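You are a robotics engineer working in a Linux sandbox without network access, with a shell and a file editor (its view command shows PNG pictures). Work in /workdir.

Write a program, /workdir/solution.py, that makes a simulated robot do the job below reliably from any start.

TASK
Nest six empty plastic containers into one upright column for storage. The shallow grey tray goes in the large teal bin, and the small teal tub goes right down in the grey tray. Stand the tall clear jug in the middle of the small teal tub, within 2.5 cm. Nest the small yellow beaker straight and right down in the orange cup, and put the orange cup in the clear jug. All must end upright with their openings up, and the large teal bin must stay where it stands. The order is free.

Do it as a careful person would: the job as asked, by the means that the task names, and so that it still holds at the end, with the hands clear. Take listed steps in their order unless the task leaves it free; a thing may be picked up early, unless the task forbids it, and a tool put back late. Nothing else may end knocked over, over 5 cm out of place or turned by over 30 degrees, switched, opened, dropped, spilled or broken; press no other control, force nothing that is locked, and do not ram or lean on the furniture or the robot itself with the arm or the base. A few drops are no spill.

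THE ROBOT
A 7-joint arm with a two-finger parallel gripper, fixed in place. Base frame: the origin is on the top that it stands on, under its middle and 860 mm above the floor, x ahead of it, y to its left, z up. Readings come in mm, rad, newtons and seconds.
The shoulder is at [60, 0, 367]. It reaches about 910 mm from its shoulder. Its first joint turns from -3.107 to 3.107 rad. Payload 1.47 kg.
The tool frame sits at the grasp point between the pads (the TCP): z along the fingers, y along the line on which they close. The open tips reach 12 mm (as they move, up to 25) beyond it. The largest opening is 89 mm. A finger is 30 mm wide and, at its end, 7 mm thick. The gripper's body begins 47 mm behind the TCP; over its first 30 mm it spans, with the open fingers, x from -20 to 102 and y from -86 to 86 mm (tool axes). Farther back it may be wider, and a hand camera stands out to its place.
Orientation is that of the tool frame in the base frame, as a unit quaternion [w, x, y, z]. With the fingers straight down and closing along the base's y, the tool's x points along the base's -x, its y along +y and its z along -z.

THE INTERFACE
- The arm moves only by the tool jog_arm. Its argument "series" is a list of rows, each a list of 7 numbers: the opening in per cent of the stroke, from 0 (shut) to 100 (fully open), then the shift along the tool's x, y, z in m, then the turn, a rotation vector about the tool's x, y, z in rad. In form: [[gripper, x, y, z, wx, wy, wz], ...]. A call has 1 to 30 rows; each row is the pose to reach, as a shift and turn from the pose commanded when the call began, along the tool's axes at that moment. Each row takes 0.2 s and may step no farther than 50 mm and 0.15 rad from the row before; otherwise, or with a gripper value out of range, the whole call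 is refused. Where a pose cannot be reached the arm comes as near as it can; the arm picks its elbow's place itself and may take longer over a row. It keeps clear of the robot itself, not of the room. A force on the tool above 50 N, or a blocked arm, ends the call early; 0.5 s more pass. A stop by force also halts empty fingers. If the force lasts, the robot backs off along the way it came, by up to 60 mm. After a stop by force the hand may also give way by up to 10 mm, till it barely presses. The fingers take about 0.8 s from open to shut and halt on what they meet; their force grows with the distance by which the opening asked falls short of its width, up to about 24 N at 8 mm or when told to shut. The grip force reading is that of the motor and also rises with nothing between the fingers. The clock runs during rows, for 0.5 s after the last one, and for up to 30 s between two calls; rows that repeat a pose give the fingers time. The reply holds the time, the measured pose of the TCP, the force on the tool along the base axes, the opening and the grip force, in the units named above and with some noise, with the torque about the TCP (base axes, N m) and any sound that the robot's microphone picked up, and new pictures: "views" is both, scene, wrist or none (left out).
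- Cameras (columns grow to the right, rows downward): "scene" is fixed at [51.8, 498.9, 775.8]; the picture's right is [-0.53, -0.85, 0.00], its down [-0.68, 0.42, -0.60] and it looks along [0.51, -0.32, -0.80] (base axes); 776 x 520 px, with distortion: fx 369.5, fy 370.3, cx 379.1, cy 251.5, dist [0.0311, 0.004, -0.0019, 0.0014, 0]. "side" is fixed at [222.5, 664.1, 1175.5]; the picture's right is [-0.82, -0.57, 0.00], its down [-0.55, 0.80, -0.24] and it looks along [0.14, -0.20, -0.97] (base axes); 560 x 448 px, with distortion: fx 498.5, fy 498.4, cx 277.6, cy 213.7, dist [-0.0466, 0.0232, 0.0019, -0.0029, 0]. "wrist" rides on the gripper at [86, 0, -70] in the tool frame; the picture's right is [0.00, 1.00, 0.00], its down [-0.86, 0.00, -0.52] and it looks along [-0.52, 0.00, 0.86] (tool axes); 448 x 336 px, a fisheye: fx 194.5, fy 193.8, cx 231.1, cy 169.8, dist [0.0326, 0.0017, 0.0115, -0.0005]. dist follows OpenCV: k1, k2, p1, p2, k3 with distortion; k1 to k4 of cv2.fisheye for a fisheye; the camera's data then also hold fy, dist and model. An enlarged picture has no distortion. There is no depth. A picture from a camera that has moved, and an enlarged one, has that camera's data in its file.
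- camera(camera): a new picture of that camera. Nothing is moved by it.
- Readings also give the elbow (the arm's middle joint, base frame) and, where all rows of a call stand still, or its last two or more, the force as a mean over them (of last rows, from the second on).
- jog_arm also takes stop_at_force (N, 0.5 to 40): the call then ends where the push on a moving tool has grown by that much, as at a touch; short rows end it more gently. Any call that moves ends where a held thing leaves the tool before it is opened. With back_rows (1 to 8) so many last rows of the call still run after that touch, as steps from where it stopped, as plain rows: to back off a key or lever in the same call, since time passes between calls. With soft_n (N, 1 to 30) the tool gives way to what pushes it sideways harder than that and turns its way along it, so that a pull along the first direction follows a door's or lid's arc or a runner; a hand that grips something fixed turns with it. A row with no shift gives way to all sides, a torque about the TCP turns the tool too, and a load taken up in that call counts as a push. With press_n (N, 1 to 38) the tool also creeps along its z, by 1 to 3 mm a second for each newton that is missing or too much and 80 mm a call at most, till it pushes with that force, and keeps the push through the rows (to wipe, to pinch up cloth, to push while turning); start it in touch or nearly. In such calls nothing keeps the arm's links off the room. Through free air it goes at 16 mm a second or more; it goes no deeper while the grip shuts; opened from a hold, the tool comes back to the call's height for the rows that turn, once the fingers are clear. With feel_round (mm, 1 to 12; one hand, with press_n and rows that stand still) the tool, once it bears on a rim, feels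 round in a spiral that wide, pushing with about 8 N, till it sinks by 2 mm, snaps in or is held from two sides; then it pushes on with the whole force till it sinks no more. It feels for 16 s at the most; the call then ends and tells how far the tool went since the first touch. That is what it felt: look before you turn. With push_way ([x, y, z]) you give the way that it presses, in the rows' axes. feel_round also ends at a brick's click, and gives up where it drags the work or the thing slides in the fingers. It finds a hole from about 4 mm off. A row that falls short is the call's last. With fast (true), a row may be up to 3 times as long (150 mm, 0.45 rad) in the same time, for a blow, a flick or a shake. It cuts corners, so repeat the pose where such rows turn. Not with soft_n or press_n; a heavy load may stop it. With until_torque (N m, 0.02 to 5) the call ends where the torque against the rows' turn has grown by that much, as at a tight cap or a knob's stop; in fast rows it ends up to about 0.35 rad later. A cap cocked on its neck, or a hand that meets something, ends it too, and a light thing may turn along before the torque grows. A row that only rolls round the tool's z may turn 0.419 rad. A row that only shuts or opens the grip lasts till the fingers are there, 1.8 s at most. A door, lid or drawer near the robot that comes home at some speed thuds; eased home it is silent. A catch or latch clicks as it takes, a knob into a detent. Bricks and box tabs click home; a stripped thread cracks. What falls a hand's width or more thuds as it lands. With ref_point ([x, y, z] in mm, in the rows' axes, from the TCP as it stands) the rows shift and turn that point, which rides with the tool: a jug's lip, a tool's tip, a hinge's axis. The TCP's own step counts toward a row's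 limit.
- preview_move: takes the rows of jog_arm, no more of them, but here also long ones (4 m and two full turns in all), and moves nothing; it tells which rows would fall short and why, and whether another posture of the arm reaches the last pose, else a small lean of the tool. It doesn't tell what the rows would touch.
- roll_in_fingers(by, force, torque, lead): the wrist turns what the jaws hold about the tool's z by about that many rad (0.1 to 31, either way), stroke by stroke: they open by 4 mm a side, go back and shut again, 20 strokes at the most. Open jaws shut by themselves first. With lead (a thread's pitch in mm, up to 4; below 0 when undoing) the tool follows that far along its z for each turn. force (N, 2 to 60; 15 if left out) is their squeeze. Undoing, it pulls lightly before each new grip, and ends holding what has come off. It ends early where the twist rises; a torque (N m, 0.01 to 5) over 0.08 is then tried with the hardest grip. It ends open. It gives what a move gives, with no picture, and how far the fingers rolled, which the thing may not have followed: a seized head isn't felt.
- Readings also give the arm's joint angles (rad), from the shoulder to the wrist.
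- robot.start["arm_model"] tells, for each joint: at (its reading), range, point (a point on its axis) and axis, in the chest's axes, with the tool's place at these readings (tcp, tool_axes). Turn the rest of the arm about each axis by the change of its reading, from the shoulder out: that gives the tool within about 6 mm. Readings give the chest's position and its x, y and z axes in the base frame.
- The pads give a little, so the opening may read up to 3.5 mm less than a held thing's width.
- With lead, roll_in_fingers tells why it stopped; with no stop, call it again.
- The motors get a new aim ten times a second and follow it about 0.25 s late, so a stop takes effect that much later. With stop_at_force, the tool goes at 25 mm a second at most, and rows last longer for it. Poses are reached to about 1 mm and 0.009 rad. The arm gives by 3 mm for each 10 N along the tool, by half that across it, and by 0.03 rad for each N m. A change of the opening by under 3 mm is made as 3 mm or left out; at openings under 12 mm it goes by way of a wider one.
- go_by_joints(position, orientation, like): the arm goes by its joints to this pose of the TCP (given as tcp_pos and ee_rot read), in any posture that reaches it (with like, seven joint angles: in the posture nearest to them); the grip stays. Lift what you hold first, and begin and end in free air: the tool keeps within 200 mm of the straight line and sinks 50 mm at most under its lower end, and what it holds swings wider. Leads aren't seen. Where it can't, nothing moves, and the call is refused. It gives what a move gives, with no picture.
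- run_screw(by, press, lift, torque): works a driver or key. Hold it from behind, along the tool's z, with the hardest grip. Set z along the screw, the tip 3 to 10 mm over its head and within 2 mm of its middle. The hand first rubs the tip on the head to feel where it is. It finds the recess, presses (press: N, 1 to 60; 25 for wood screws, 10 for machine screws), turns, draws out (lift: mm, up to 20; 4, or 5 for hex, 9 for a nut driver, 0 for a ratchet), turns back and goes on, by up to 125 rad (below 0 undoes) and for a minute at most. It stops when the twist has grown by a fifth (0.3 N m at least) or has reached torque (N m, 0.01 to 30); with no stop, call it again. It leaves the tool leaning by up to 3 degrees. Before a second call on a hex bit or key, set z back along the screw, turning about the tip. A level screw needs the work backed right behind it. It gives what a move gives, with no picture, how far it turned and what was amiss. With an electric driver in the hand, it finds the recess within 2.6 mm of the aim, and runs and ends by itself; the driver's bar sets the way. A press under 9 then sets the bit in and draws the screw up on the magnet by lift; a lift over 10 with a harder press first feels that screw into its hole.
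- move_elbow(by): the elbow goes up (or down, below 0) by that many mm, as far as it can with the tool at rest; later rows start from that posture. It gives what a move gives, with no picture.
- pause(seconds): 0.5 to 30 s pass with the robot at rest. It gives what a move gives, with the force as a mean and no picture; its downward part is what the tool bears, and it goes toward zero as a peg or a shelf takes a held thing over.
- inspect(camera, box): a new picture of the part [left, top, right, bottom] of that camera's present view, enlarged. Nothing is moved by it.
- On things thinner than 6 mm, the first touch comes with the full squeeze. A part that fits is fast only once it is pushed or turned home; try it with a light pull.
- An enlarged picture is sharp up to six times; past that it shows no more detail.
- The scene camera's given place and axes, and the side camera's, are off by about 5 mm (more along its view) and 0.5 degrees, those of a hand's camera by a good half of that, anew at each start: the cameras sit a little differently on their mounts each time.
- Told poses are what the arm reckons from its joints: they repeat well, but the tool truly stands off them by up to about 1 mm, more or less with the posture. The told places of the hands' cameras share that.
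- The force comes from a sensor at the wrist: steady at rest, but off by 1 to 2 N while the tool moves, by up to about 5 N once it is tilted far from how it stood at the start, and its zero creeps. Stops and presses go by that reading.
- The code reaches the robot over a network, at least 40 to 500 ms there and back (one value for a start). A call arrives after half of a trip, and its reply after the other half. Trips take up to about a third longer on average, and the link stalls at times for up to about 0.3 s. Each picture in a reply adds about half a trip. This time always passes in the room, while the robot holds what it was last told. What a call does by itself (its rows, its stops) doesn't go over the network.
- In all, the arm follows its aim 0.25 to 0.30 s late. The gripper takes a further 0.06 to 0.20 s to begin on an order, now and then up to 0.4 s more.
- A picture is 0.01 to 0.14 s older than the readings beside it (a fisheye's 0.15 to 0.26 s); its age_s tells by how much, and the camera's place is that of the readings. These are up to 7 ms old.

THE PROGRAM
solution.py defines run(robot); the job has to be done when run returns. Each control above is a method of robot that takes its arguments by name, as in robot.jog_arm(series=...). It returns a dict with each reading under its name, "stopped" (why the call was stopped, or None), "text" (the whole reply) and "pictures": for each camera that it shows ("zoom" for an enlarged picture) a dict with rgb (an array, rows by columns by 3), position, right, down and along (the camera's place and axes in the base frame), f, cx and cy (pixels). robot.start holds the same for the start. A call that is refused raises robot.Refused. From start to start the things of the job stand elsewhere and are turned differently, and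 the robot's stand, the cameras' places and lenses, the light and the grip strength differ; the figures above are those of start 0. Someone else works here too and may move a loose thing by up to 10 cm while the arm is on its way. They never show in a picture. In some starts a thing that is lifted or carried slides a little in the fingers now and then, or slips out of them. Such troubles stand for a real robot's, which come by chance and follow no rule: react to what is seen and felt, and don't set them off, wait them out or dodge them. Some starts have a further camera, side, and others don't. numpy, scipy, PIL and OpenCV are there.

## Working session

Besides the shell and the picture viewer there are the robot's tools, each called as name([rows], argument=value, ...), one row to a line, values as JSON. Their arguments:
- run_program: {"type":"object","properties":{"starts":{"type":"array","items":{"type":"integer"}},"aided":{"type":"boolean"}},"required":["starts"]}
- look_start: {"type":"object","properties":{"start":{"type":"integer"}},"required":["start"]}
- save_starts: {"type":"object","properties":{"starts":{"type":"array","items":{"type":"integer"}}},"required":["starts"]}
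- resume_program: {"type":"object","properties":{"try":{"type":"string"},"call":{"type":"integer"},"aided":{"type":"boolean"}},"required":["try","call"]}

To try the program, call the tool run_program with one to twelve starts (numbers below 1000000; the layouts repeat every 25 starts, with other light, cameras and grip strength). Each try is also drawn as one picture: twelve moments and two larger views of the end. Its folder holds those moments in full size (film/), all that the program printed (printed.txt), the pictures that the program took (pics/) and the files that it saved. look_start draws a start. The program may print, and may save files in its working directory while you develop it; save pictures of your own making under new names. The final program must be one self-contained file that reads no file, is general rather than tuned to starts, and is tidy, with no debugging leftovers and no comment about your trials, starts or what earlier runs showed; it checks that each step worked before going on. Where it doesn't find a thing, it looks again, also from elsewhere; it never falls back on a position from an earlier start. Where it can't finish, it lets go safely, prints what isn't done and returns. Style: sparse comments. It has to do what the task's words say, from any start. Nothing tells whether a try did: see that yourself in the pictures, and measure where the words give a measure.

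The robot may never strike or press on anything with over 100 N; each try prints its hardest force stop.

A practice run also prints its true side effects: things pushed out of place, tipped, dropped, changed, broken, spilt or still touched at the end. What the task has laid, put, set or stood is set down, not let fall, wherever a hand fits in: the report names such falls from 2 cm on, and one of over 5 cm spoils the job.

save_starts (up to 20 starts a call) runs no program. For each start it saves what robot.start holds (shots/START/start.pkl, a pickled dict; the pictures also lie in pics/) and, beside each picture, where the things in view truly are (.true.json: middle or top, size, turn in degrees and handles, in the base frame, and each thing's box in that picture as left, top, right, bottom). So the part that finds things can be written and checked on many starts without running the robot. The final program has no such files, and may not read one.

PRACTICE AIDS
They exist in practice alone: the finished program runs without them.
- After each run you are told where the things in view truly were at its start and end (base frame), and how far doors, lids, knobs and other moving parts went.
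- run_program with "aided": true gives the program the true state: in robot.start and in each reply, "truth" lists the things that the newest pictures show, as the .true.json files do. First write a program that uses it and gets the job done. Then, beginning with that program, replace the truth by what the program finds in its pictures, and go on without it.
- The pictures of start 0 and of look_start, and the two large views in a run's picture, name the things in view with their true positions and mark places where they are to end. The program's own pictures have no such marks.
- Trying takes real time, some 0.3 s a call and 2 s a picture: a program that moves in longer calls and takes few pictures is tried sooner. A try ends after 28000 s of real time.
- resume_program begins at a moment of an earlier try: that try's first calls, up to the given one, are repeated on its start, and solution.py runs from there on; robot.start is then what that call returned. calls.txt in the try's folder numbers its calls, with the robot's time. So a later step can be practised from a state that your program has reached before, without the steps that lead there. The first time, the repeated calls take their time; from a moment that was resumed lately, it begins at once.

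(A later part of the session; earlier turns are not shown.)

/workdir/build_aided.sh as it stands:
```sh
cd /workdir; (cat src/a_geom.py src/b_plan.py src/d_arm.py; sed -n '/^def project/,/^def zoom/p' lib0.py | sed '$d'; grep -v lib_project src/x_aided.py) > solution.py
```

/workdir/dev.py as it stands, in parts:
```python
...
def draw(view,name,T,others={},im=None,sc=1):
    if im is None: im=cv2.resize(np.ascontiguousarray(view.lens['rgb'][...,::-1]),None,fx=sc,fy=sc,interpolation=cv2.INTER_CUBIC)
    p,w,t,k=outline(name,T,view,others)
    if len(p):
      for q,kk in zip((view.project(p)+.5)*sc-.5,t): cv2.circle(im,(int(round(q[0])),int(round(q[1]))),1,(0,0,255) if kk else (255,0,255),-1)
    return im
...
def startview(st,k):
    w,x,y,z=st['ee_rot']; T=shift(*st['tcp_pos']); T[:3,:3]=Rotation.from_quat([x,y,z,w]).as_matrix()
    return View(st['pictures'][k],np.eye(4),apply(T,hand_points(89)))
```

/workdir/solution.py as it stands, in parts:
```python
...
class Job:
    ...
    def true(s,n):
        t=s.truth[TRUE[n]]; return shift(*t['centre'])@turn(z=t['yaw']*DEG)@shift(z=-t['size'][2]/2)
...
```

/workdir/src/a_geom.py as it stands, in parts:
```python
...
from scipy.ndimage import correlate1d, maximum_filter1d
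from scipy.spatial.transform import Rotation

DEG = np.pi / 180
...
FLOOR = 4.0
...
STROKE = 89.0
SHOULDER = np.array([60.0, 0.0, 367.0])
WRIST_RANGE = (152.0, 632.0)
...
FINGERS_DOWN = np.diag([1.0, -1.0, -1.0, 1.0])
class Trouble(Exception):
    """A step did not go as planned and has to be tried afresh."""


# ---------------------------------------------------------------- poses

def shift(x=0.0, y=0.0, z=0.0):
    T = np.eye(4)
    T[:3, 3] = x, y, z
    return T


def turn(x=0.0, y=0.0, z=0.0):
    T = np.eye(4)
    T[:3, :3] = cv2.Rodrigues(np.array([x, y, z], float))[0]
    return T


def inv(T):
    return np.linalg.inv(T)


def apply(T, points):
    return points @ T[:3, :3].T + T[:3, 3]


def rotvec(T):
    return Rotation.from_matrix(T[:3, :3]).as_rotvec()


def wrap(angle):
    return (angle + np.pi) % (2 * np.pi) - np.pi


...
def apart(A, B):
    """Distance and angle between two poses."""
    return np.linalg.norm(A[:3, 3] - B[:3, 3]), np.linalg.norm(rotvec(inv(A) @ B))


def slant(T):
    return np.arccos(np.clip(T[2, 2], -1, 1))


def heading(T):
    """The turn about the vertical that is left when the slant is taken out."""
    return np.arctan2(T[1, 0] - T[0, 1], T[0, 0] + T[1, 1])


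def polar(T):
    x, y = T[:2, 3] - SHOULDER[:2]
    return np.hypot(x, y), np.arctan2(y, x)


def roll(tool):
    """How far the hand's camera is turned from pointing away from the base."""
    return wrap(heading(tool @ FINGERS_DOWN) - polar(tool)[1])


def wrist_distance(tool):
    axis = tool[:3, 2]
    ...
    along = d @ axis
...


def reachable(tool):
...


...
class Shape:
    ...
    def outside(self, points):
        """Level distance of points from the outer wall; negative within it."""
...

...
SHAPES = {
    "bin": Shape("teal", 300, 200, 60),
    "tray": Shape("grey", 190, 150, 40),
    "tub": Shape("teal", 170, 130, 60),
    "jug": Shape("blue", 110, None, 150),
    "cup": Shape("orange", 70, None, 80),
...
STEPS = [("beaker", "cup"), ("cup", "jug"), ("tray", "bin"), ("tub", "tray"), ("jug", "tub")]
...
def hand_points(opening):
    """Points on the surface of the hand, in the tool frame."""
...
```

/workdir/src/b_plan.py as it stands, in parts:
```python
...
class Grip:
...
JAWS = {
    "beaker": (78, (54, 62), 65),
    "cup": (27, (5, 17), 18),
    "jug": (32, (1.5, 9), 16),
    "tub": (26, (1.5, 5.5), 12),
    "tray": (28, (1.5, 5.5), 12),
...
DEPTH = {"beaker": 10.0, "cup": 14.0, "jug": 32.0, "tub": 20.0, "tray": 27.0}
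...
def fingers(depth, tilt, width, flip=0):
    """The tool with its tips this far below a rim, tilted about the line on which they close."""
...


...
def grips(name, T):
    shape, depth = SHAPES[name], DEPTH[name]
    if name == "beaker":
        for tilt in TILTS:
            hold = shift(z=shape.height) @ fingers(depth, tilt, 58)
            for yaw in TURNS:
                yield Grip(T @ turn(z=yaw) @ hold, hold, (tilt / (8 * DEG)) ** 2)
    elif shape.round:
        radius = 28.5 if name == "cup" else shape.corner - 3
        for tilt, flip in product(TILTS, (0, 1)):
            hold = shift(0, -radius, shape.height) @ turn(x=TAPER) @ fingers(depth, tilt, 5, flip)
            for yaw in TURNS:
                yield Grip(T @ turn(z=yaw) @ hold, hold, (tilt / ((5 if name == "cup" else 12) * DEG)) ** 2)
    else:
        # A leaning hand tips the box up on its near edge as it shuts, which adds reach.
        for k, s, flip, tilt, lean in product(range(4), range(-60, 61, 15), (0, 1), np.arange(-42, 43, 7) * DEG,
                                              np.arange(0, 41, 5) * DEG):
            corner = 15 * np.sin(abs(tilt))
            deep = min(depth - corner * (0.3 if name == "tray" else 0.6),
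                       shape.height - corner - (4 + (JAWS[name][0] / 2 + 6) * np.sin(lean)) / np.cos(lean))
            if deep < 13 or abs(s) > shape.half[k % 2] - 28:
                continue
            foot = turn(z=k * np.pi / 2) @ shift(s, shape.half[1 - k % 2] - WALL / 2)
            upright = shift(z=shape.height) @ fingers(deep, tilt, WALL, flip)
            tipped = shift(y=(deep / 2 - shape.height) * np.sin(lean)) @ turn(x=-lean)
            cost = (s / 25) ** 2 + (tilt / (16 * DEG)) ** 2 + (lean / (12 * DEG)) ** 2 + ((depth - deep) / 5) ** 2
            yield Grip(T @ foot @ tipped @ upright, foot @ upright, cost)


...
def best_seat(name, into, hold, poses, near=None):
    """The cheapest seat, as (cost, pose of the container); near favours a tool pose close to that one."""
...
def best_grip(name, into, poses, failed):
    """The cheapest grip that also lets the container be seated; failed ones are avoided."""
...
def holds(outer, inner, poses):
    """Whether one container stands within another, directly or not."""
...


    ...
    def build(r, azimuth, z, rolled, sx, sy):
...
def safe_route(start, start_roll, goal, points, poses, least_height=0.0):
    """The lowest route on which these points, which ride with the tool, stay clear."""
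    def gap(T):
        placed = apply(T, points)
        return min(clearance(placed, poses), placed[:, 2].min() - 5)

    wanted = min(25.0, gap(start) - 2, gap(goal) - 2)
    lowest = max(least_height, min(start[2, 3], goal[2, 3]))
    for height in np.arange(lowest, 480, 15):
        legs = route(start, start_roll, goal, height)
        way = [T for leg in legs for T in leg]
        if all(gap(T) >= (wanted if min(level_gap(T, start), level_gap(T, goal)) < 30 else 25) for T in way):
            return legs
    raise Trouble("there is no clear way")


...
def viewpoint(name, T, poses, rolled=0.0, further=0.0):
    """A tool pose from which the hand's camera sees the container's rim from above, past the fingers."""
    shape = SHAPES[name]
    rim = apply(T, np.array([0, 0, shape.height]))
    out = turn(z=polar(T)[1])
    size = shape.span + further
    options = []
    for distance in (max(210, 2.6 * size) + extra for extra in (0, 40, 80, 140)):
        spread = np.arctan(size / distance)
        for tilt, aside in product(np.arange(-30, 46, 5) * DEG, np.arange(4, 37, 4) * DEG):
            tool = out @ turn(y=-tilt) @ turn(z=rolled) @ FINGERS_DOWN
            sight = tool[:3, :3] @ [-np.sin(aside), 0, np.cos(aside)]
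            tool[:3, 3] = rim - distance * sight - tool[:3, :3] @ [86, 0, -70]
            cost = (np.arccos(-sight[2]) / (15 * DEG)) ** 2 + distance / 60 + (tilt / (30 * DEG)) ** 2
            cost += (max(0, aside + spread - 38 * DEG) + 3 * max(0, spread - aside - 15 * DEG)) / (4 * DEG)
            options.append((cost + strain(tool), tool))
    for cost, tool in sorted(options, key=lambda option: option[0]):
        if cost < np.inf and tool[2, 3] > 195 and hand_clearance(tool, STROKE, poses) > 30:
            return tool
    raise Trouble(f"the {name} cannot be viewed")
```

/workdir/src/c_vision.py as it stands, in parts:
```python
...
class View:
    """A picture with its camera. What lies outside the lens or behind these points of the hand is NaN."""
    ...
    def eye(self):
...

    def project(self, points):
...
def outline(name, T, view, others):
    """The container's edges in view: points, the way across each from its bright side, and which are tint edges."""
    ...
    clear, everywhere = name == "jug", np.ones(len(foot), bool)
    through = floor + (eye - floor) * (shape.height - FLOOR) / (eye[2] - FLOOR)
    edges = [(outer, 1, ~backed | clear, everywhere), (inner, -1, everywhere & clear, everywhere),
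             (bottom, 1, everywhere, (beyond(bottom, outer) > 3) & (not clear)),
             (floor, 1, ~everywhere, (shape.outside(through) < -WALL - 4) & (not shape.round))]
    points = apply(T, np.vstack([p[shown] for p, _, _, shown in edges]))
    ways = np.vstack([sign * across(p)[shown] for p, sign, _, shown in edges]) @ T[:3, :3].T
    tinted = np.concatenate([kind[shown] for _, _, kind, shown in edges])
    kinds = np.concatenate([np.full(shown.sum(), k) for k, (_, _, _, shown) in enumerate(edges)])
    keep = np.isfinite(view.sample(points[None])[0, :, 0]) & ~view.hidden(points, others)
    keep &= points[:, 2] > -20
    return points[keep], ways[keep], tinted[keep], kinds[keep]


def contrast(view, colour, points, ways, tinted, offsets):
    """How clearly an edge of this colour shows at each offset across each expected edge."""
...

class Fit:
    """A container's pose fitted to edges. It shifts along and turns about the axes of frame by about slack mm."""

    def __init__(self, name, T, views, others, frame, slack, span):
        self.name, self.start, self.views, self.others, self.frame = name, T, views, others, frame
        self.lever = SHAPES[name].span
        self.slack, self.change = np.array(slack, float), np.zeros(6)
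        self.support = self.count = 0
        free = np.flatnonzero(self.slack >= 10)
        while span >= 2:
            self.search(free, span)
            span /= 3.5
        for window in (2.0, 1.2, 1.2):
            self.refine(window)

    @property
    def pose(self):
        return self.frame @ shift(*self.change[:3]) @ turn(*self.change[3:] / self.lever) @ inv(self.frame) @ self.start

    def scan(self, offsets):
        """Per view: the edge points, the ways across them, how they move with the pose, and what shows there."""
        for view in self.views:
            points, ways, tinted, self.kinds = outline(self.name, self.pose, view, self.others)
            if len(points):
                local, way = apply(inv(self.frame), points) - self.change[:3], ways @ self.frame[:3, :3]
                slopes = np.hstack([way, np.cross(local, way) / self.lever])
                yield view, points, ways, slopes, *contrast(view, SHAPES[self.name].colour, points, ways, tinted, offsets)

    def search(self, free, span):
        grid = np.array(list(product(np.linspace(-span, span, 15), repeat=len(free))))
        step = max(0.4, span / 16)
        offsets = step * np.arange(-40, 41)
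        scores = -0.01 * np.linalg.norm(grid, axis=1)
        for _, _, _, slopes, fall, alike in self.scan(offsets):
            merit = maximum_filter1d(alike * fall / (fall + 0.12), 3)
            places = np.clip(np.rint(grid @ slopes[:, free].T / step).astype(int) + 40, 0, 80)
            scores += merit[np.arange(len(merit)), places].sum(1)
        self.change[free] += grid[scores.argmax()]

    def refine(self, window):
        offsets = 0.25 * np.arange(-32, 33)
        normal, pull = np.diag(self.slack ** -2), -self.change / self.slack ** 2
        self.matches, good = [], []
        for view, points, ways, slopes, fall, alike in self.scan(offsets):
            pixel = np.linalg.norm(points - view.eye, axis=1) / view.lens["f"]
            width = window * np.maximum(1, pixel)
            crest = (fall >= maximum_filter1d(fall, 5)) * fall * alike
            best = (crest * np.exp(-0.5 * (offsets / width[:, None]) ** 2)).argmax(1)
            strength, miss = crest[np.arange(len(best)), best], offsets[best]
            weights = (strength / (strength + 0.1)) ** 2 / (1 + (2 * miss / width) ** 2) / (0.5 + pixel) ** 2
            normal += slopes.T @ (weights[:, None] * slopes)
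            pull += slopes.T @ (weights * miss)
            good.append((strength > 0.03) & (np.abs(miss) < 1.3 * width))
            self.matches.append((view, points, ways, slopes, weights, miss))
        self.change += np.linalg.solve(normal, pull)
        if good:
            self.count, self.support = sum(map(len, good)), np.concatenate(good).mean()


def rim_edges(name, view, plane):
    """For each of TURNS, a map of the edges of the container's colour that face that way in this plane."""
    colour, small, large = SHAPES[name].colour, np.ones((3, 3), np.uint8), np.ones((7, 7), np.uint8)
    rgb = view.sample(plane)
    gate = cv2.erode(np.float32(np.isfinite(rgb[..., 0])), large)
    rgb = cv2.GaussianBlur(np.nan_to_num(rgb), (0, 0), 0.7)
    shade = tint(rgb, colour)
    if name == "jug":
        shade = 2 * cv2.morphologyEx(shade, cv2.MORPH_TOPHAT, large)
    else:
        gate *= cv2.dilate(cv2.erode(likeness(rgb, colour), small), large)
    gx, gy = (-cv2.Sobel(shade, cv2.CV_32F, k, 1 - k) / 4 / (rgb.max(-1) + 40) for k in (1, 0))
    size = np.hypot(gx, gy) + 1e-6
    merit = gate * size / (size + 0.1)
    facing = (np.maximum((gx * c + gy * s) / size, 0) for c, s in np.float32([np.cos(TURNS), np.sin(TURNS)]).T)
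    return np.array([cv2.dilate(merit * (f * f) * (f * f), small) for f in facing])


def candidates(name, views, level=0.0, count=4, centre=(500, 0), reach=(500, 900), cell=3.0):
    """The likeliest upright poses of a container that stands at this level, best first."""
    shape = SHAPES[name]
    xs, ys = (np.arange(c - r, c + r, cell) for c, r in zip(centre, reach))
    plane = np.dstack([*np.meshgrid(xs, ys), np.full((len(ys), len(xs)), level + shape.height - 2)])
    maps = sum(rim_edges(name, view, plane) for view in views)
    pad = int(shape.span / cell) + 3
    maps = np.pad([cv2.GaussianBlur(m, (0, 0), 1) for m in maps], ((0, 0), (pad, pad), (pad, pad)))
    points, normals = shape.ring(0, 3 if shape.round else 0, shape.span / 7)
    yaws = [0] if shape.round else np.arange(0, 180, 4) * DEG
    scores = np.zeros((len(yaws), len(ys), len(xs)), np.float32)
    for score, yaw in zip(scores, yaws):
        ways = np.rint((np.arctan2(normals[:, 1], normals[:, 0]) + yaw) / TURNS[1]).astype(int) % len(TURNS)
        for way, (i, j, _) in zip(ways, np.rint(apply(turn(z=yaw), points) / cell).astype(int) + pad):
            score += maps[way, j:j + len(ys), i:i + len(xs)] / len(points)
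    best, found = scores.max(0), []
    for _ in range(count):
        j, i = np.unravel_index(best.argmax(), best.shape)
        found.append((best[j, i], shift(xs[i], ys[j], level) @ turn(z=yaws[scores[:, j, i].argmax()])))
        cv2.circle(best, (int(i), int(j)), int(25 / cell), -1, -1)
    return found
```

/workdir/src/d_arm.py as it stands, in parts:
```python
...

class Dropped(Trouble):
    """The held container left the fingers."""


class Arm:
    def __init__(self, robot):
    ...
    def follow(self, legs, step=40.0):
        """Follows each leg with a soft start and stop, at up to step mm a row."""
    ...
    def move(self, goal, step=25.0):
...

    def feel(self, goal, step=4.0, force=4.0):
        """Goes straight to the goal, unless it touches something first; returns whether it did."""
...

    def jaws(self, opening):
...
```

```bash
cd /workdir && python3 - <<'EOF'
s=open('src/c_vision.py').read()
a=s.index("class Fit:"); b=s.index("def rim_edges")
s=s[:a]+'''class Fit:
    """A container's pose fitted to its edges in a view.

    It may shift along and turn about the axes of frame; slack says how readily, in mm at its edge.
    """

    def __init__(self, name, T, view, others, frame, slack, span):
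        self.name, self.start, self.view, self.others, self.frame = name, T, view, others, frame
        self.lever = SHAPES[name].span
        self.slack, self.change = np.array(slack, float), np.zeros(6)
        self.support = self.count = 0
        while span >= 2:
            self.search(np.flatnonzero(self.slack >= 50), span)
            self.search(np.flatnonzero((self.slack >= 10) & (self.slack < 50)), 2 * span)
            span /= 2.5
        for window in (2.0, 1.2, 1.2):
            self.refine(window)

    @property
    def pose(self):
        moved = shift(*self.change[:3]) @ turn(*self.change[3:] / self.lever)
        return self.frame @ moved @ inv(self.frame) @ self.start

    def scan(self, offsets):
        """For each edge point: a pixel's size there, how it moves with the pose, and what shows across it."""
        points, ways, tinted = outline(self.name, self.pose, self.view, self.others)
        if len(points) < 10:
            return None
        pixel = np.linalg.norm(points - self.view.eye, axis=1) / self.view.lens["f"]
        local, way = apply(inv(self.frame), points) - self.change[:3], ways @ self.frame[:3, :3]
        slopes = np.hstack([way, np.cross(local, way) / self.lever])
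        return pixel, slopes, *contrast(self.view, SHAPES[self.name].colour, points, ways, tinted, offsets)

    def search(self, axes, span):
        step = max(0.4, span / 16) if self.slack[axes].max(initial=0) >= 50 else max(0.4, span / 40)
        if not len(axes) or not (scan := self.scan(step * np.arange(-40, 41))):
            return
        _, slopes, fall, alike = scan
        merit = maximum_filter1d(alike * fall / (fall + 0.12), 3)
        grid = np.array(list(product(np.linspace(-span, span, 15), repeat=len(axes))))
        places = np.clip(np.rint(grid @ slopes[:, axes].T / step).astype(int) + 40, 0, 80)
        scores = merit[np.arange(len(merit)), places].mean(1) - 0.02 * np.linalg.norm(grid, axis=1) / span
        self.change[axes] += grid[scores.argmax()]

    def refine(self, window):
        offsets = 0.25 * np.arange(-32, 33)
        self.support = self.count = 0
        if not (scan := self.scan(offsets)):
            return
        pixel, slopes, fall, alike = scan
        width = window * np.maximum(1, pixel)
        crest = (fall >= maximum_filter1d(fall, 5)) * fall * alike
        best = (crest * np.exp(-0.5 * (offsets / width[:, None]) ** 2)).argmax(1)
        strength, miss = crest[np.arange(len(best)), best], offsets[best]
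        weights = (strength / (strength + 0.1)) ** 2 / (1 + (2 * miss / width) ** 2) / (0.5 + pixel) ** 2
        self.change += np.linalg.solve(slopes.T @ (weights[:, None] * slopes) + np.diag(self.slack ** -2),
                                       slopes.T @ (weights * miss) - self.change / self.slack ** 2)
        self.count, self.support = len(miss), np.mean((strength > 0.03) & (np.abs(miss) < 1.3 * width))


'''+s[b:]
s=s.replace("    kinds = np.concatenate([np.full(shown.sum(), k) for k, (_, _, _, shown) in enumerate(edges)])\n","")
s=s.replace("tinted[keep], kinds[keep]","tinted[keep]")
s=s.replace("found.append((best[j, i], shift(xs[i], ys[j], level) @ turn(z=yaws[scores[:, j, i].argmax()])))","found.append(shift(xs[i], ys[j]) @ turn(z=yaws[scores[:, j, i].argmax()]))")
s=s.replace("def candidates(name, views, level=0.0, count=4, centre=(500, 0), reach=(500, 900), cell=3.0):\n    \"\"\"The likeliest upright poses of a container that stands at this level, best first.\"\"\"","def candidates(name, views, centre=(500, 0), reach=(500, 900), count=3, cell=3.0):\n    \"\"\"The likeliest upright poses of a container in this part of the bench, best first.\"\"\"")
s=s.replace("level + shape.height - 2","shape.height")
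open('src/c_vision.py','w').write(s)
s=open('dev.py').read().replace("p,w,t,k=outline","p,w,t=outline"); open('dev.py','w').write(s)
EOF
cat > src/e_job.py <<'EOF'


# ---------------------------------------------------------------- the bench

# Slack of a fit along x, y and z and about them.
STANDING = (99, 99, 15, 0.05, 0.05, 99)
ASKEW = (99, 99, 30, 30, 30, 99)
NUDGED = (99, 99, 0.3, 0.05, 0.05, 99)
PINCHED = (50, 1.5, 50, 2, 50, 2)


def upright(T):
    return shift(*T[:3, 3]) @ turn(z=heading(T))


class Bench:
    """What is known of the containers, and the looking that keeps it true."""

    def __init__(self, robot, arm):
        self.robot, self.arm = robot, arm
        self.poses = {}
        self.load = {}
        self.mount = np.eye(4)
        self.fixed = [camera for camera in ("scene", "side") if camera in robot.start["pictures"]]
        lens = robot.start["pictures"]["wrist"]
        self.wide, self.wide_tool = View(lens), arm.pose

    def hand(self):
        return apply(self.arm.pose, hand_points(round(self.arm.width)))

    def view(self, camera="wrist"):
        picture = self.robot.camera(camera=camera)["pictures"][camera]
        return View(picture, self.mount if camera == "wrist" else np.eye(4), self.hand())

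    def close_up(self, name):
        points = apply(self.wide_tool @ inv(self.arm.pose) @ self.poses[name], SHAPES[name].surface)
        pixels, size = self.wide.project(points), self.wide.rgb.shape[1::-1]
        box = np.clip([pixels.min(0) - 18, pixels.max(0) + 18], 0, size).astype(int).ravel().tolist()
        return View(self.robot.inspect(camera="wrist", box=box)["pictures"]["zoom"], self.mount, self.hand())

    def contents(self, name):
        return [n for n in SHAPES if holds(name, n, self.poses)]

    def outermost(self):
        return [n for n in self.poses if not any(holds(outer, n, self.poses) for outer in self.poses)]

    def record(self, name, T):
        """Notes a container's pose; what it holds goes with it."""
        if name in self.poses:
            turned = wrap(heading(T) - heading(self.poses[name]))
            T = T @ turn(z=-turned if SHAPES[name].round else np.pi * (abs(turned) > np.pi / 2))
            for n in self.contents(name):
                self.poses[n] = T @ inv(self.poses[name]) @ self.poses[n]
        self.poses[name] = T

    def fit(self, name, view, slack, span, T=None):
        T = self.poses[name] if T is None else T
        others = {n: P for n, P in self.poses.items() if n != name}
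        others.update({n: self.arm.pose @ P for n, P in self.load.items()})
        slack = (*slack[:5], 0.05) if SHAPES[name].round else slack
        return Fit(name, T, view, others, T @ shift(z=SHAPES[name].height), slack, span)

    def travel(self, goal, least_height=0.0):
        points = [hand_points(round(width)) for width in {self.arm.width, max(self.arm.width, self.arm.opening)}]
        points += [apply(P, SHAPES[n].surface) for n, P in self.load.items()]
        legs = safe_route(self.arm.aim, self.arm.roll, goal, np.vstack(points), self.poses, least_height)
        self.arm.follow(legs, 32 if self.load else 42)

    def look(self, name, rolled=0.0, further=0.0):
        """Measures a container from close above; returns the view, or None if it is not there."""
        for _ in range(3):
            before = self.poses[name]
            self.arm.opening = STROKE
            self.travel(viewpoint(name, before, self.poses, rolled, further), 200)
            view = self.close_up(name)
            fit = self.fit(name, view, STANDING, 20, upright(before))
            if fit.support < 0.85 and not SHAPES[name].round:
                fit = max(fit, self.fit(name, view, ASKEW, 20), key=lambda f: f.support * f.count)
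            if fit.support < 0.7 or fit.count < 60 or fit.pose[2, 3] < -15:
                return None
            self.record(name, fit.pose)
            if apart(before, self.poses[name])[0] < 15:
                break
        return view

    def overview(self, azimuth):
        """Views of the bench in this direction, from two high poses of the hand and from the fixed cameras."""
        views = []
        self.arm.opening = STROKE
        for radius, height, tilt in ((380, 450, 5 * DEG), (600, 430, 25 * DEG)):
            station = turn(z=azimuth) @ shift(radius, 0, height) @ turn(y=-tilt) @ FINGERS_DOWN
            self.travel(shift(SHOULDER[0]) @ station, 400)
            views.append(self.view())
        return views + [self.view(camera) for camera in self.fixed]

    def find(self, names, azimuth):
        """Searches the bench for these containers, from further sides if need be."""
        missing = list(names)
        for aside in (0, 0.6, -0.6):
            views = self.overview(azimuth + aside)
            guesses = {name: candidates(name, views) for name in missing}
            for name, poses in guesses.items():
                self.record(name, poses[0])
            missing = [name for name, poses in guesses.items() if not any(self.holds_up(name, T) for T in poses)]
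            if not missing:
                return
        raise Lost(f"not found upright: {', '.join(missing)}")

    def holds_up(self, name, T):
        self.record(name, T)
        try:
            return self.look(name) is not None
        except NoWay:
            return False

    def survey(self):
        views = [View(picture, hand=self.hand()) for picture in self.robot.start["pictures"].values()]
        self.find(SHAPES, np.median([polar(candidates(name, views, count=1)[0])[1] for name in SHAPES]) + 0.1)
        self.calibrate()

    def calibrate(self):
        """Finds how the hand's camera sits on its mount, from views of the cup that have to agree."""
        rim = np.array([0, 0, SHAPES["cup"].height])

        def misfit(x):
            mount = shift(*x[:3]) @ turn(*x[3:6] / 500)
            misses = [(apply(told @ mount, seen) - rim - [x[6], x[7], 0]) * [1, 1, 0.6] for told, seen in sights]
            return np.concatenate([*misses, x[:6] / 8])

        for _ in range(3):
            sights = []
            for rolled, further in ((-1.5, 110), (-1.5, 0), (0, 0), (1.5, 0), (1.5, 110)):
                if view := self.look("cup", rolled, further):
                    sights.append((view.told, apply(inv(view.pose) @ self.poses["cup"], rim)))
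            if len(sights) == 5:
                result = least_squares(misfit, np.concatenate([np.zeros(6), self.poses["cup"][:2, 3]]))
                if np.abs(result.fun).max() < 2.5:
                    self.mount = shift(*result.x[:3]) @ turn(*result.x[3:6] / 500)
                    return
            self.confirm("cup")
        raise Lost("the hand's camera gives no consistent views of the cup")

    def confirm(self, name):
        """Measures a container and what shows of its contents afresh, searching for it if it has moved."""
        if self.look(name) is None:
            self.find([name], polar(self.poses[name])[1])

    def spot(self, name):
        """Finds a container that has been moved a little, without travelling; returns whether it did."""
        views = [self.view(camera) for camera in ("wrist", *self.fixed)]
        for T in candidates(name, views, self.poses[name][:2, 3], (300, 300)):
            fit = self.fit(name, views[0], STANDING, 16, T)
            if fit.support > 0.6 and fit.count > 50:
                self.record(name, fit.pose)
                return True
        return False


# ---------------------------------------------------------------- the job

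class Job:
    def __init__(self, robot):
        self.arm = Arm(robot)
        self.bench = Bench(robot, self.arm)
        self.poses = self.bench.poses
        self.failed = []

    def seated(self, name, into):
        if not holds(into, name, self.poses):
            return False
        local = inv(self.poses[into]) @ self.poses[name]
        centred = name != "jug" or np.hypot(*local[:2, 3]) < 15
        return centred and local[2, 3] < FLOOR + 4 and slant(self.poses[name]) < 4 * DEG

    def unfinished(self):
        return [(name, into) for name, into in STEPS if not self.seated(name, into)]

    def rise(self):
        """Goes straight up until the fingers are clear of the containers around them."""
        here = self.arm.aim
        tops = [T[2, 3] + SHAPES[n].height for n, T in self.poses.items()
                if SHAPES[n].outside(apply(inv(T), here[:3, 3])) < 70]
        height = max(tops, default=0) + 55 - here[2, 3]
        if height > 25:
            self.arm.follow([[shift(z=20) @ here]], 8)
        if height > 0:
            self.arm.move(shift(z=height) @ here)

    def hover(self, name, into, wary):
        """Brings the open fingers just above a grip, and makes sure that the container is still below them."""
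        bench = self.bench
        grip = best_grip(name, into, self.poses, self.failed)
        if grip is None:
            raise Trouble(f"there is no way to grip the {name}")
        self.arm.opening = JAWS[name][0]
        for _ in range(3):
            bench.travel(shift(z=DEPTH[name] + 22) @ grip.tool, 190 * (self.arm.aim[2, 3] > 190))
            view, before = bench.view(), self.poses[name]
            fit = bench.fit(name, view, (99, 99, 2, 0.05, 0.05, 99), 12)
            if fit.support < 0.5 or fit.count < 40:
                raise Trouble(f"the {name} has been moved")
            bench.record(name, fit.pose)
            grip.tool = self.poses[name] @ inv(before) @ grip.tool
            if not reachable(grip.tool) and wrist_distance(grip.tool) > WRIST_RANGE[1] + 3:
                raise Trouble(f"the {name} has been moved")
            if apart(before, self.poses[name])[0] < 5:
                break
        for other in bench.outermost() if wary else []:
            fit = bench.fit(other, view, NUDGED, 8)
            if apart(self.poses[other], grip.tool)[0] < 300 and fit.count > 80 and fit.support < 0.2:
                raise Trouble(f"the {other} has been moved")
        return grip

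    def pick(self, name, grip):
        arm, (least, most) = self.arm, JAWS[name][1]
        arm.move(shift(z=DEPTH[name] + 12) @ grip.tool)
        if arm.feel(grip.tool, 5):
            self.failed.append(grip.tool)
            raise Trouble(f"the hand touched something above the {name}")
        arm.jaws(0)
        if not least < arm.width < most:
            self.failed.append(grip.tool)
            arm.jaws(max(JAWS[name][0], arm.width + 8))
            raise Trouble(f"the fingers did not shut on the {name}")
        taken = inv(grip.hold) @ inv(self.poses[name])
        self.bench.load = {n: taken @ self.poses.pop(n) for n in [name] + self.bench.contents(name)}
        arm.holding = True
        arm.move(shift(z=25) @ arm.aim, 12)
        self.watch_load(name, self.bench.view())

    def watch_load(self, name, view):
        """Measures how the container sits in the fingers."""
        tool, load = self.arm.pose, self.bench.load
        fits = (Fit(name, tool @ load[name], view, self.poses, tool, PINCHED, span) for span in (10, 25))
        fit = next((fit for fit in fits if fit.support > 0.5), None)
        if fit is None:
            raise Trouble(f"the {name} sits badly in the fingers")
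        slid = inv(tool) @ fit.pose @ inv(load[name])
        load.update({n: slid @ P for n, P in load.items()})

    def watch_target(self, into, view):
        """Checks that the container below is still where it was measured."""
        fit = self.bench.fit(into, view, NUDGED, 8)
        if fit.count > 60 and fit.support < 0.35:
            self.arm.move(shift(z=110) @ self.arm.aim)
            if not self.bench.spot(into):
                raise Trouble(f"the {into} has been moved")
        elif fit.count > 60 and fit.support > 0.6 and (SHAPES[into].round or apart(fit.start, fit.pose)[0] > 4):
            self.bench.record(into, fit.pose)

    def line_up(self, name, into):
        """Brings the load over its seat and corrects until both agree; returns the tool's pose at the seat."""
        arm, shape = self.arm, SHAPES[name]
        for attempt in range(6):
            hold = inv(self.bench.load[name])
            seat = best_seat(name, into, hold, self.poses, arm.aim)[1]
            if seat is None:
                raise Trouble(f"there is no way to seat the {name}")
            top = max(apply(T, SHAPES[n].surface)[:, 2].max() for n, T in self.poses.items()
                      if n == into or holds(n, into, self.poses))
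            above = shift(z=top + 14 - apply(seat, shape.surface)[:, 2].min()) @ seat @ hold
            off, angle = apart(arm.aim, above)
            if attempt and off < 4 and angle < 2 * DEG:
                arm.move(above)
                return seat @ hold
            self.bench.travel(above)
            view = self.bench.view()
            self.watch_load(name, view)
            self.watch_target(into, view)
        raise Trouble(f"the {name} does not stay in line with the {into}")

    def place(self, name, into):
        arm = self.arm
        for _ in range(3):
            goal = self.line_up(name, into)
            above = arm.aim
            if not arm.feel(shift(z=9) @ goal, 5):
                arm.feel(shift(z=-5) @ goal, 2, 3)
                return self.release(name)
            arm.move(above)
            view = self.bench.view()
            self.watch_load(name, view)
            self.watch_target(into, view)
        raise Trouble(f"the {name} does not go down into the {into}")

    def release(self, name, level=None):
        arm = self.arm
        self.poses.update({n: arm.pose @ P for n, P in self.bench.load.items()})
        self.bench.load, arm.holding = {}, False
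        arm.jaws(max(JAWS[name][2], arm.width + 5))

    def put_back(self, name, grip):
        self.bench.travel(shift(z=30) @ grip.tool)
        self.arm.feel(shift(z=-6) @ grip.tool, 3, 3)
        self.release(name)

    def settle(self, name, level):
        """Expects a container that was let go to stand upright at this level below."""
        T = self.poses[name]
        x, y, _ = apply(T, np.array([0, 0, SHAPES[name].height / 2]))
        self.bench.record(name, shift(x, y, level) @ turn(z=heading(T)))

    def nest(self, name, into, wary):
        bench = self.bench
        bench.confirm(name)
        level = self.poses[name][2, 3]
        grip = self.hover(name, into, wary)
        try:
            try:
                self.pick(name, grip)
                self.place(name, into)
                level = self.poses[into][2, 3] + FLOOR
            except Dropped:
                raise
            except Trouble:
                if bench.load:
                    self.put_back(name, grip)
                raise
        finally:
            if bench.load:
                self.release(name)
            self.settle(name, level)
            self.rise()
        self.check(name, into)

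    def check(self, name, into):
        """Measures where the container has come to stand."""
        if name not in ("beaker", "cup"):
            return self.bench.confirm(name)
        view = self.bench.look(into)
        fit = view and self.bench.fit(name, view, STANDING, 20)
        if fit and fit.support > 0.6 and fit.count > 30:
            self.bench.record(name, fit.pose)
        else:
            self.bench.find([name], polar(self.poses[name])[1])

    def run(self):
        self.bench.survey()
        tries = dict.fromkeys(STEPS, 0)
        while steps := self.unfinished():
            name, into = step = steps[0]
            if tries[step] == 5:
                raise Lost(f"the {name} could not be put in the {into}")
            try:
                for other in self.bench.outermost() if tries[step] else []:
                    self.bench.confirm(other)
                if not self.seated(name, into):
                    self.nest(name, into, wary=not tries[step])
            except Trouble as trouble:
                print(f"Trying again: {trouble}.")
                self.rise()
            tries[step] += 1


def run(robot):
    job = Job(robot)
    try:
        job.run()
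    except (Lost, Trouble, robot.Refused) as reason:
        print(f"Stopped: {reason}.")
    for name, into in job.unfinished():
        print(f"Not done: the {name} is not seated in the {into}.")
EOF
python3 - <<'EOF'
import os; os.chdir('/workdir')
s=open('src/a_geom.py').read()
s=s.replace('''    """A step did not go as planned and has to be tried afresh."""
''','''    """A step did not go as planned and has to be tried afresh."""


class NoWay(Trouble):
    """No clear pose or route was found."""


class Dropped(Trouble):
    """The held container left the fingers."""


class Lost(Exception):
    """The job cannot go on."""
''').replace("from scipy.spatial.transform","from scipy.optimize import least_squares\nfrom scipy.spatial.transform")
open('src/a_geom.py','w').write(s)
s=open('src/d_arm.py').read()
s=s.replace('''class Dropped(Trouble):
    """The held container left the fingers."""


''','')
open('src/d_arm.py','w').write(s)
s=open('src/b_plan.py').read()
s=s.replace('raise Trouble("there is no clear way")','raise NoWay("there is no clear way")').replace('raise Trouble(f"the {name} cannot be viewed")','raise NoWay(f"the {name} cannot be viewed")')
open('src/b_plan.py','w').write(s)
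EOF
cat > src/z_dev.py <<'EOF'


import pickle, traceback, sys, time
TRUE={'bin':'room caddy','tray':'lotion tray','tub':'capsule tub','jug':'litre jug','cup':'measuring cup','beaker':'small beaker'}
LOG=[]; ST={'job':None,'truth':{},'depth':0,'last':None}
def say(*a):
    j=ST['job']; print('%4.0f'%(j.arm.reading['time'] if j else 0),*a,file=open('say.txt','a'))
def brief(T): return '%s y%.0f t%.1f'%(np.round(T[:3,3],1),heading(T)/DEG,slant(T)/DEG)
def tru(n):
    t=ST['truth'].get(TRUE[n]); return ' TRUE %s y%d t%d'%(t['centre'],t['yaw'],t['tilt']) if t else ''
class Spy:
    def __init__(s,r): s.r=r; s.start=r.start; s.Refused=r.Refused
    def keep(s,o,cam):
        for t in o.get('truth') or []:
            if 'size' in t: ST['truth'][t['name']]=t
        c=list(o['pictures'].values())[0]; j=ST['job']; f=sys._getframe(3)
        tag=f.f_code.co_name+' '+str(f.f_locals.get('name',''))
        LOG.append(dict(tag=tag,cam=cam,meta={k:v for k,v in c.items() if k!='rgb'},png=cv2.imencode('.png',c['rgb'])[1],truth=o.get('truth'),tool=j.arm.pose,width=j.arm.width,poses=dict(j.poses),load=dict(j.bench.load),mount=j.bench.mount,time=j.arm.reading['time']))
        return o
    def camera(s,**k): return s.keep(s.r.camera(**k),k['camera'])
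    def inspect(s,**k): return s.keep(s.r.inspect(**k),k['camera'])
    def jog_arm(s,**k):
        o=s.r.jog_arm(**k)
        if o['stopped']: say('   stop:',o['stopped'][:90],o['tcp_pos'],o['wrist_force'],o['gripper_width'],o.get('sound') or '')
        return o
    def __getattr__(s,k): return getattr(s.r,k)
_fit=Fit.__init__
def fit_init(s,name,T,*a):
    _fit(s,name,T,*a); f=sys._getframe(1)
    while f.f_code.co_name in('fit','<genexpr>'): f=f.f_back
    P=s.pose@shift(z=SHAPES[name].height/2)
    if f.f_code.co_name=='hover' and name!=f.f_locals['name'] and (s.support>.4 or s.count<80): return
    say('  fit #%d %s %s s%.2f n%d'%(len(LOG)-1,f.f_code.co_name,name,s.support,s.count),np.round(s.change,1),brief(P),tru(name))
Fit.__init__=fit_init
def trace(cls,m,after=None):
    g=getattr(cls,m)
    def w(s,*a,**k):
        say(m,*[x for x in a if isinstance(x,(str,list))])
        try: r=g(s,*a,**k)
        except Exception as e: say('  RAISED in',m,repr(e)); raise
        if after: say('  ->',after(s,r,*a))
        return r
    setattr(cls,m,w)
trace(Job,'nest'); trace(Job,'put_back'); trace(Bench,'find'); trace(Bench,'spot')
trace(Bench,'calibrate',lambda s,r:(np.round(s.mount[:3,3],1),np.round(rotvec(s.mount)/DEG,2)))
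trace(Job,'hover',lambda s,g,*a:'grip cost %.1f roll %.0f slant %.0f/%.0f wd %.0f hold %s'%(g.cost,roll(g.tool)/DEG,slant(g.tool@FINGERS_DOWN)/DEG,slant(g.hold@FINGERS_DOWN)/DEG,wrist_distance(g.tool),np.round(g.hold[:3,3])))
trace(Job,'pick',lambda s,r,*a:(s.arm.width,s.arm.reading['wrist_force']))
trace(Job,'line_up',lambda s,r,*a:'goal %s wd %.0f'%(np.round(r[:3,3],1),wrist_distance(r)))
trace(Job,'release',lambda s,r,n,*a:(brief(s.poses[n]),s.arm.reading['tcp_pos'],s.arm.reading['wrist_force']))
_Job=Job.__init__
def job_init(s,r): _Job(s,r); ST['job']=s
Job.__init__=job_init
_run=run
def run(robot):
    t0=time.process_time()
    try: _run(Spy(robot))
    except Exception: traceback.print_exc(file=sys.stdout); say(traceback.format_exc())
    finally:
        j=ST['job']; say('END cpu %.0f'%(time.process_time()-t0),j.unfinished(),{n:brief(T) for n,T in j.poses.items()}); pickle.dump(LOG,open('log.pkl','wb'))
EOF
cat > build.sh <<'EOF'
cd /workdir; cat src/a_geom.py src/b_plan.py src/c_vision.py src/d_arm.py src/e_job.py > solution.py
[ "$1" = dev ] && cat src/z_dev.py >> solution.py
python3 -c "import ast;ast.parse(open('solution.py').read())"; wc -l solution.py
EOF
sh build.sh dev
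```

```text
1186 solution.py
```

run_program(starts=[1,4], aided=true)

```text
start 1: the program ran to its end; ended at 239 s after 124 calls; force stops 0; side effects: none; picture: runs/009_start1/film.png
truly, at the start (base frame, mm): lotion tray middle [879.0, -53.0, 20.0], turned -164.0 degrees; room caddy middle [700.0, 200.0, 30.0], turned 180.0 degrees; capsule tub middle [638.0, -20.0, 30.0], turned 78.0 degrees; litre jug middle [420.0, 60.0, 75.0], turned 180.0 degrees; small beaker middle [267.0, -46.0, 35.0], turned 15.0 degrees; measuring cup middle [440.0, -104.0, 40.0], turned 114.0 degrees
truly, at the end (base frame, mm): lotion tray middle [700.0, 204.0, 24.0], turned 180.0 degrees; room caddy middle [700.0, 200.0, 30.0], turned 180.0 degrees; capsule tub middle [699.0, 205.0, 38.0], turned 0.0 degrees; litre jug middle [699.0, 204.0, 87.0], turned -165.0 degrees; small beaker middle [696.0, 209.0, 55.0], turned 72.0 degrees; measuring cup middle [696.0, 209.0, 56.0], turned 169.0 degrees; open wax tin middle [480.0, 230.0, 7.0], turned 180.0 degrees; hand towel middle [719.0, 470.0, 3.0], its own corners [[932.0, 620.0, 3.0], [511.0, 604.0, 3.0], [511.0, 328.0, 3.0], [932.0, 344.0, 3.0]], 100% lying open; table scale tare button middle [385.0, 434.0, 19.0], slid to -0.0 (shut 0.0, open 2.0); face cloth middle [288.0, 227.0, 3.0], its own corners [[381.0, 337.0, 3.0], [184.0, 322.0, 3.0], [198.0, 124.0, 3.0], [395.0, 139.0, 3.0]], 100% lying open
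truly, parts that move: table scale tare button slides from 0 (shut) to 2 (open) mm: -0 at the start, -0 to -0 on the way, -0 at the end

start 4: the program ran to its end; ended at 256 s after 146 calls; force stops 0; side effects: none; picture: runs/009_start4/film.png
truly, at the start (base frame, mm): lotion tray middle [676.0, 566.0, 20.0], turned -121.0 degrees; room caddy middle [416.0, 658.0, 30.0], turned 44.0 degrees; capsule tub middle [515.0, 412.0, 30.0], turned 119.0 degrees; litre jug middle [320.0, 344.0, 75.0], turned 103.0 degrees; small beaker middle [288.0, 166.0, 35.0], turned 72.0 degrees; measuring cup middle [428.0, 267.0, 40.0], turned -131.0 degrees; open wax tin middle [212.0, 537.0, 7.0], turned -135.0 degrees; face cloth middle [78.0, 400.0, 3.0], its own corners [[66.0, 543.0, 3.0], [-62.0, 393.0, 3.0], [88.0, 263.0, 3.0], [216.0, 413.0, 3.0]], 100% lying open
truly, at the end (base frame, mm): lotion tray middle [411.0, 647.0, 24.0], turned -136.0 degrees; room caddy middle [416.0, 658.0, 30.0], turned 44.0 degrees; capsule tub middle [411.0, 647.0, 38.0], turned -136.0 degrees; litre jug middle [413.0, 644.0, 87.0], turned 74.0 degrees; small beaker middle [411.0, 644.0, 55.0], turned 39.0 degrees; measuring cup middle [412.0, 644.0, 56.0], turned -141.0 degrees; open wax tin middle [212.0, 537.0, 7.0], turned -135.0 degrees
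truly, parts that move: table scale tare button slides from 0 (shut) to 2 (open) mm: -0 at the start, -0 to -0 on the way, -0 at the end
Trying again: the tub has been moved.
```

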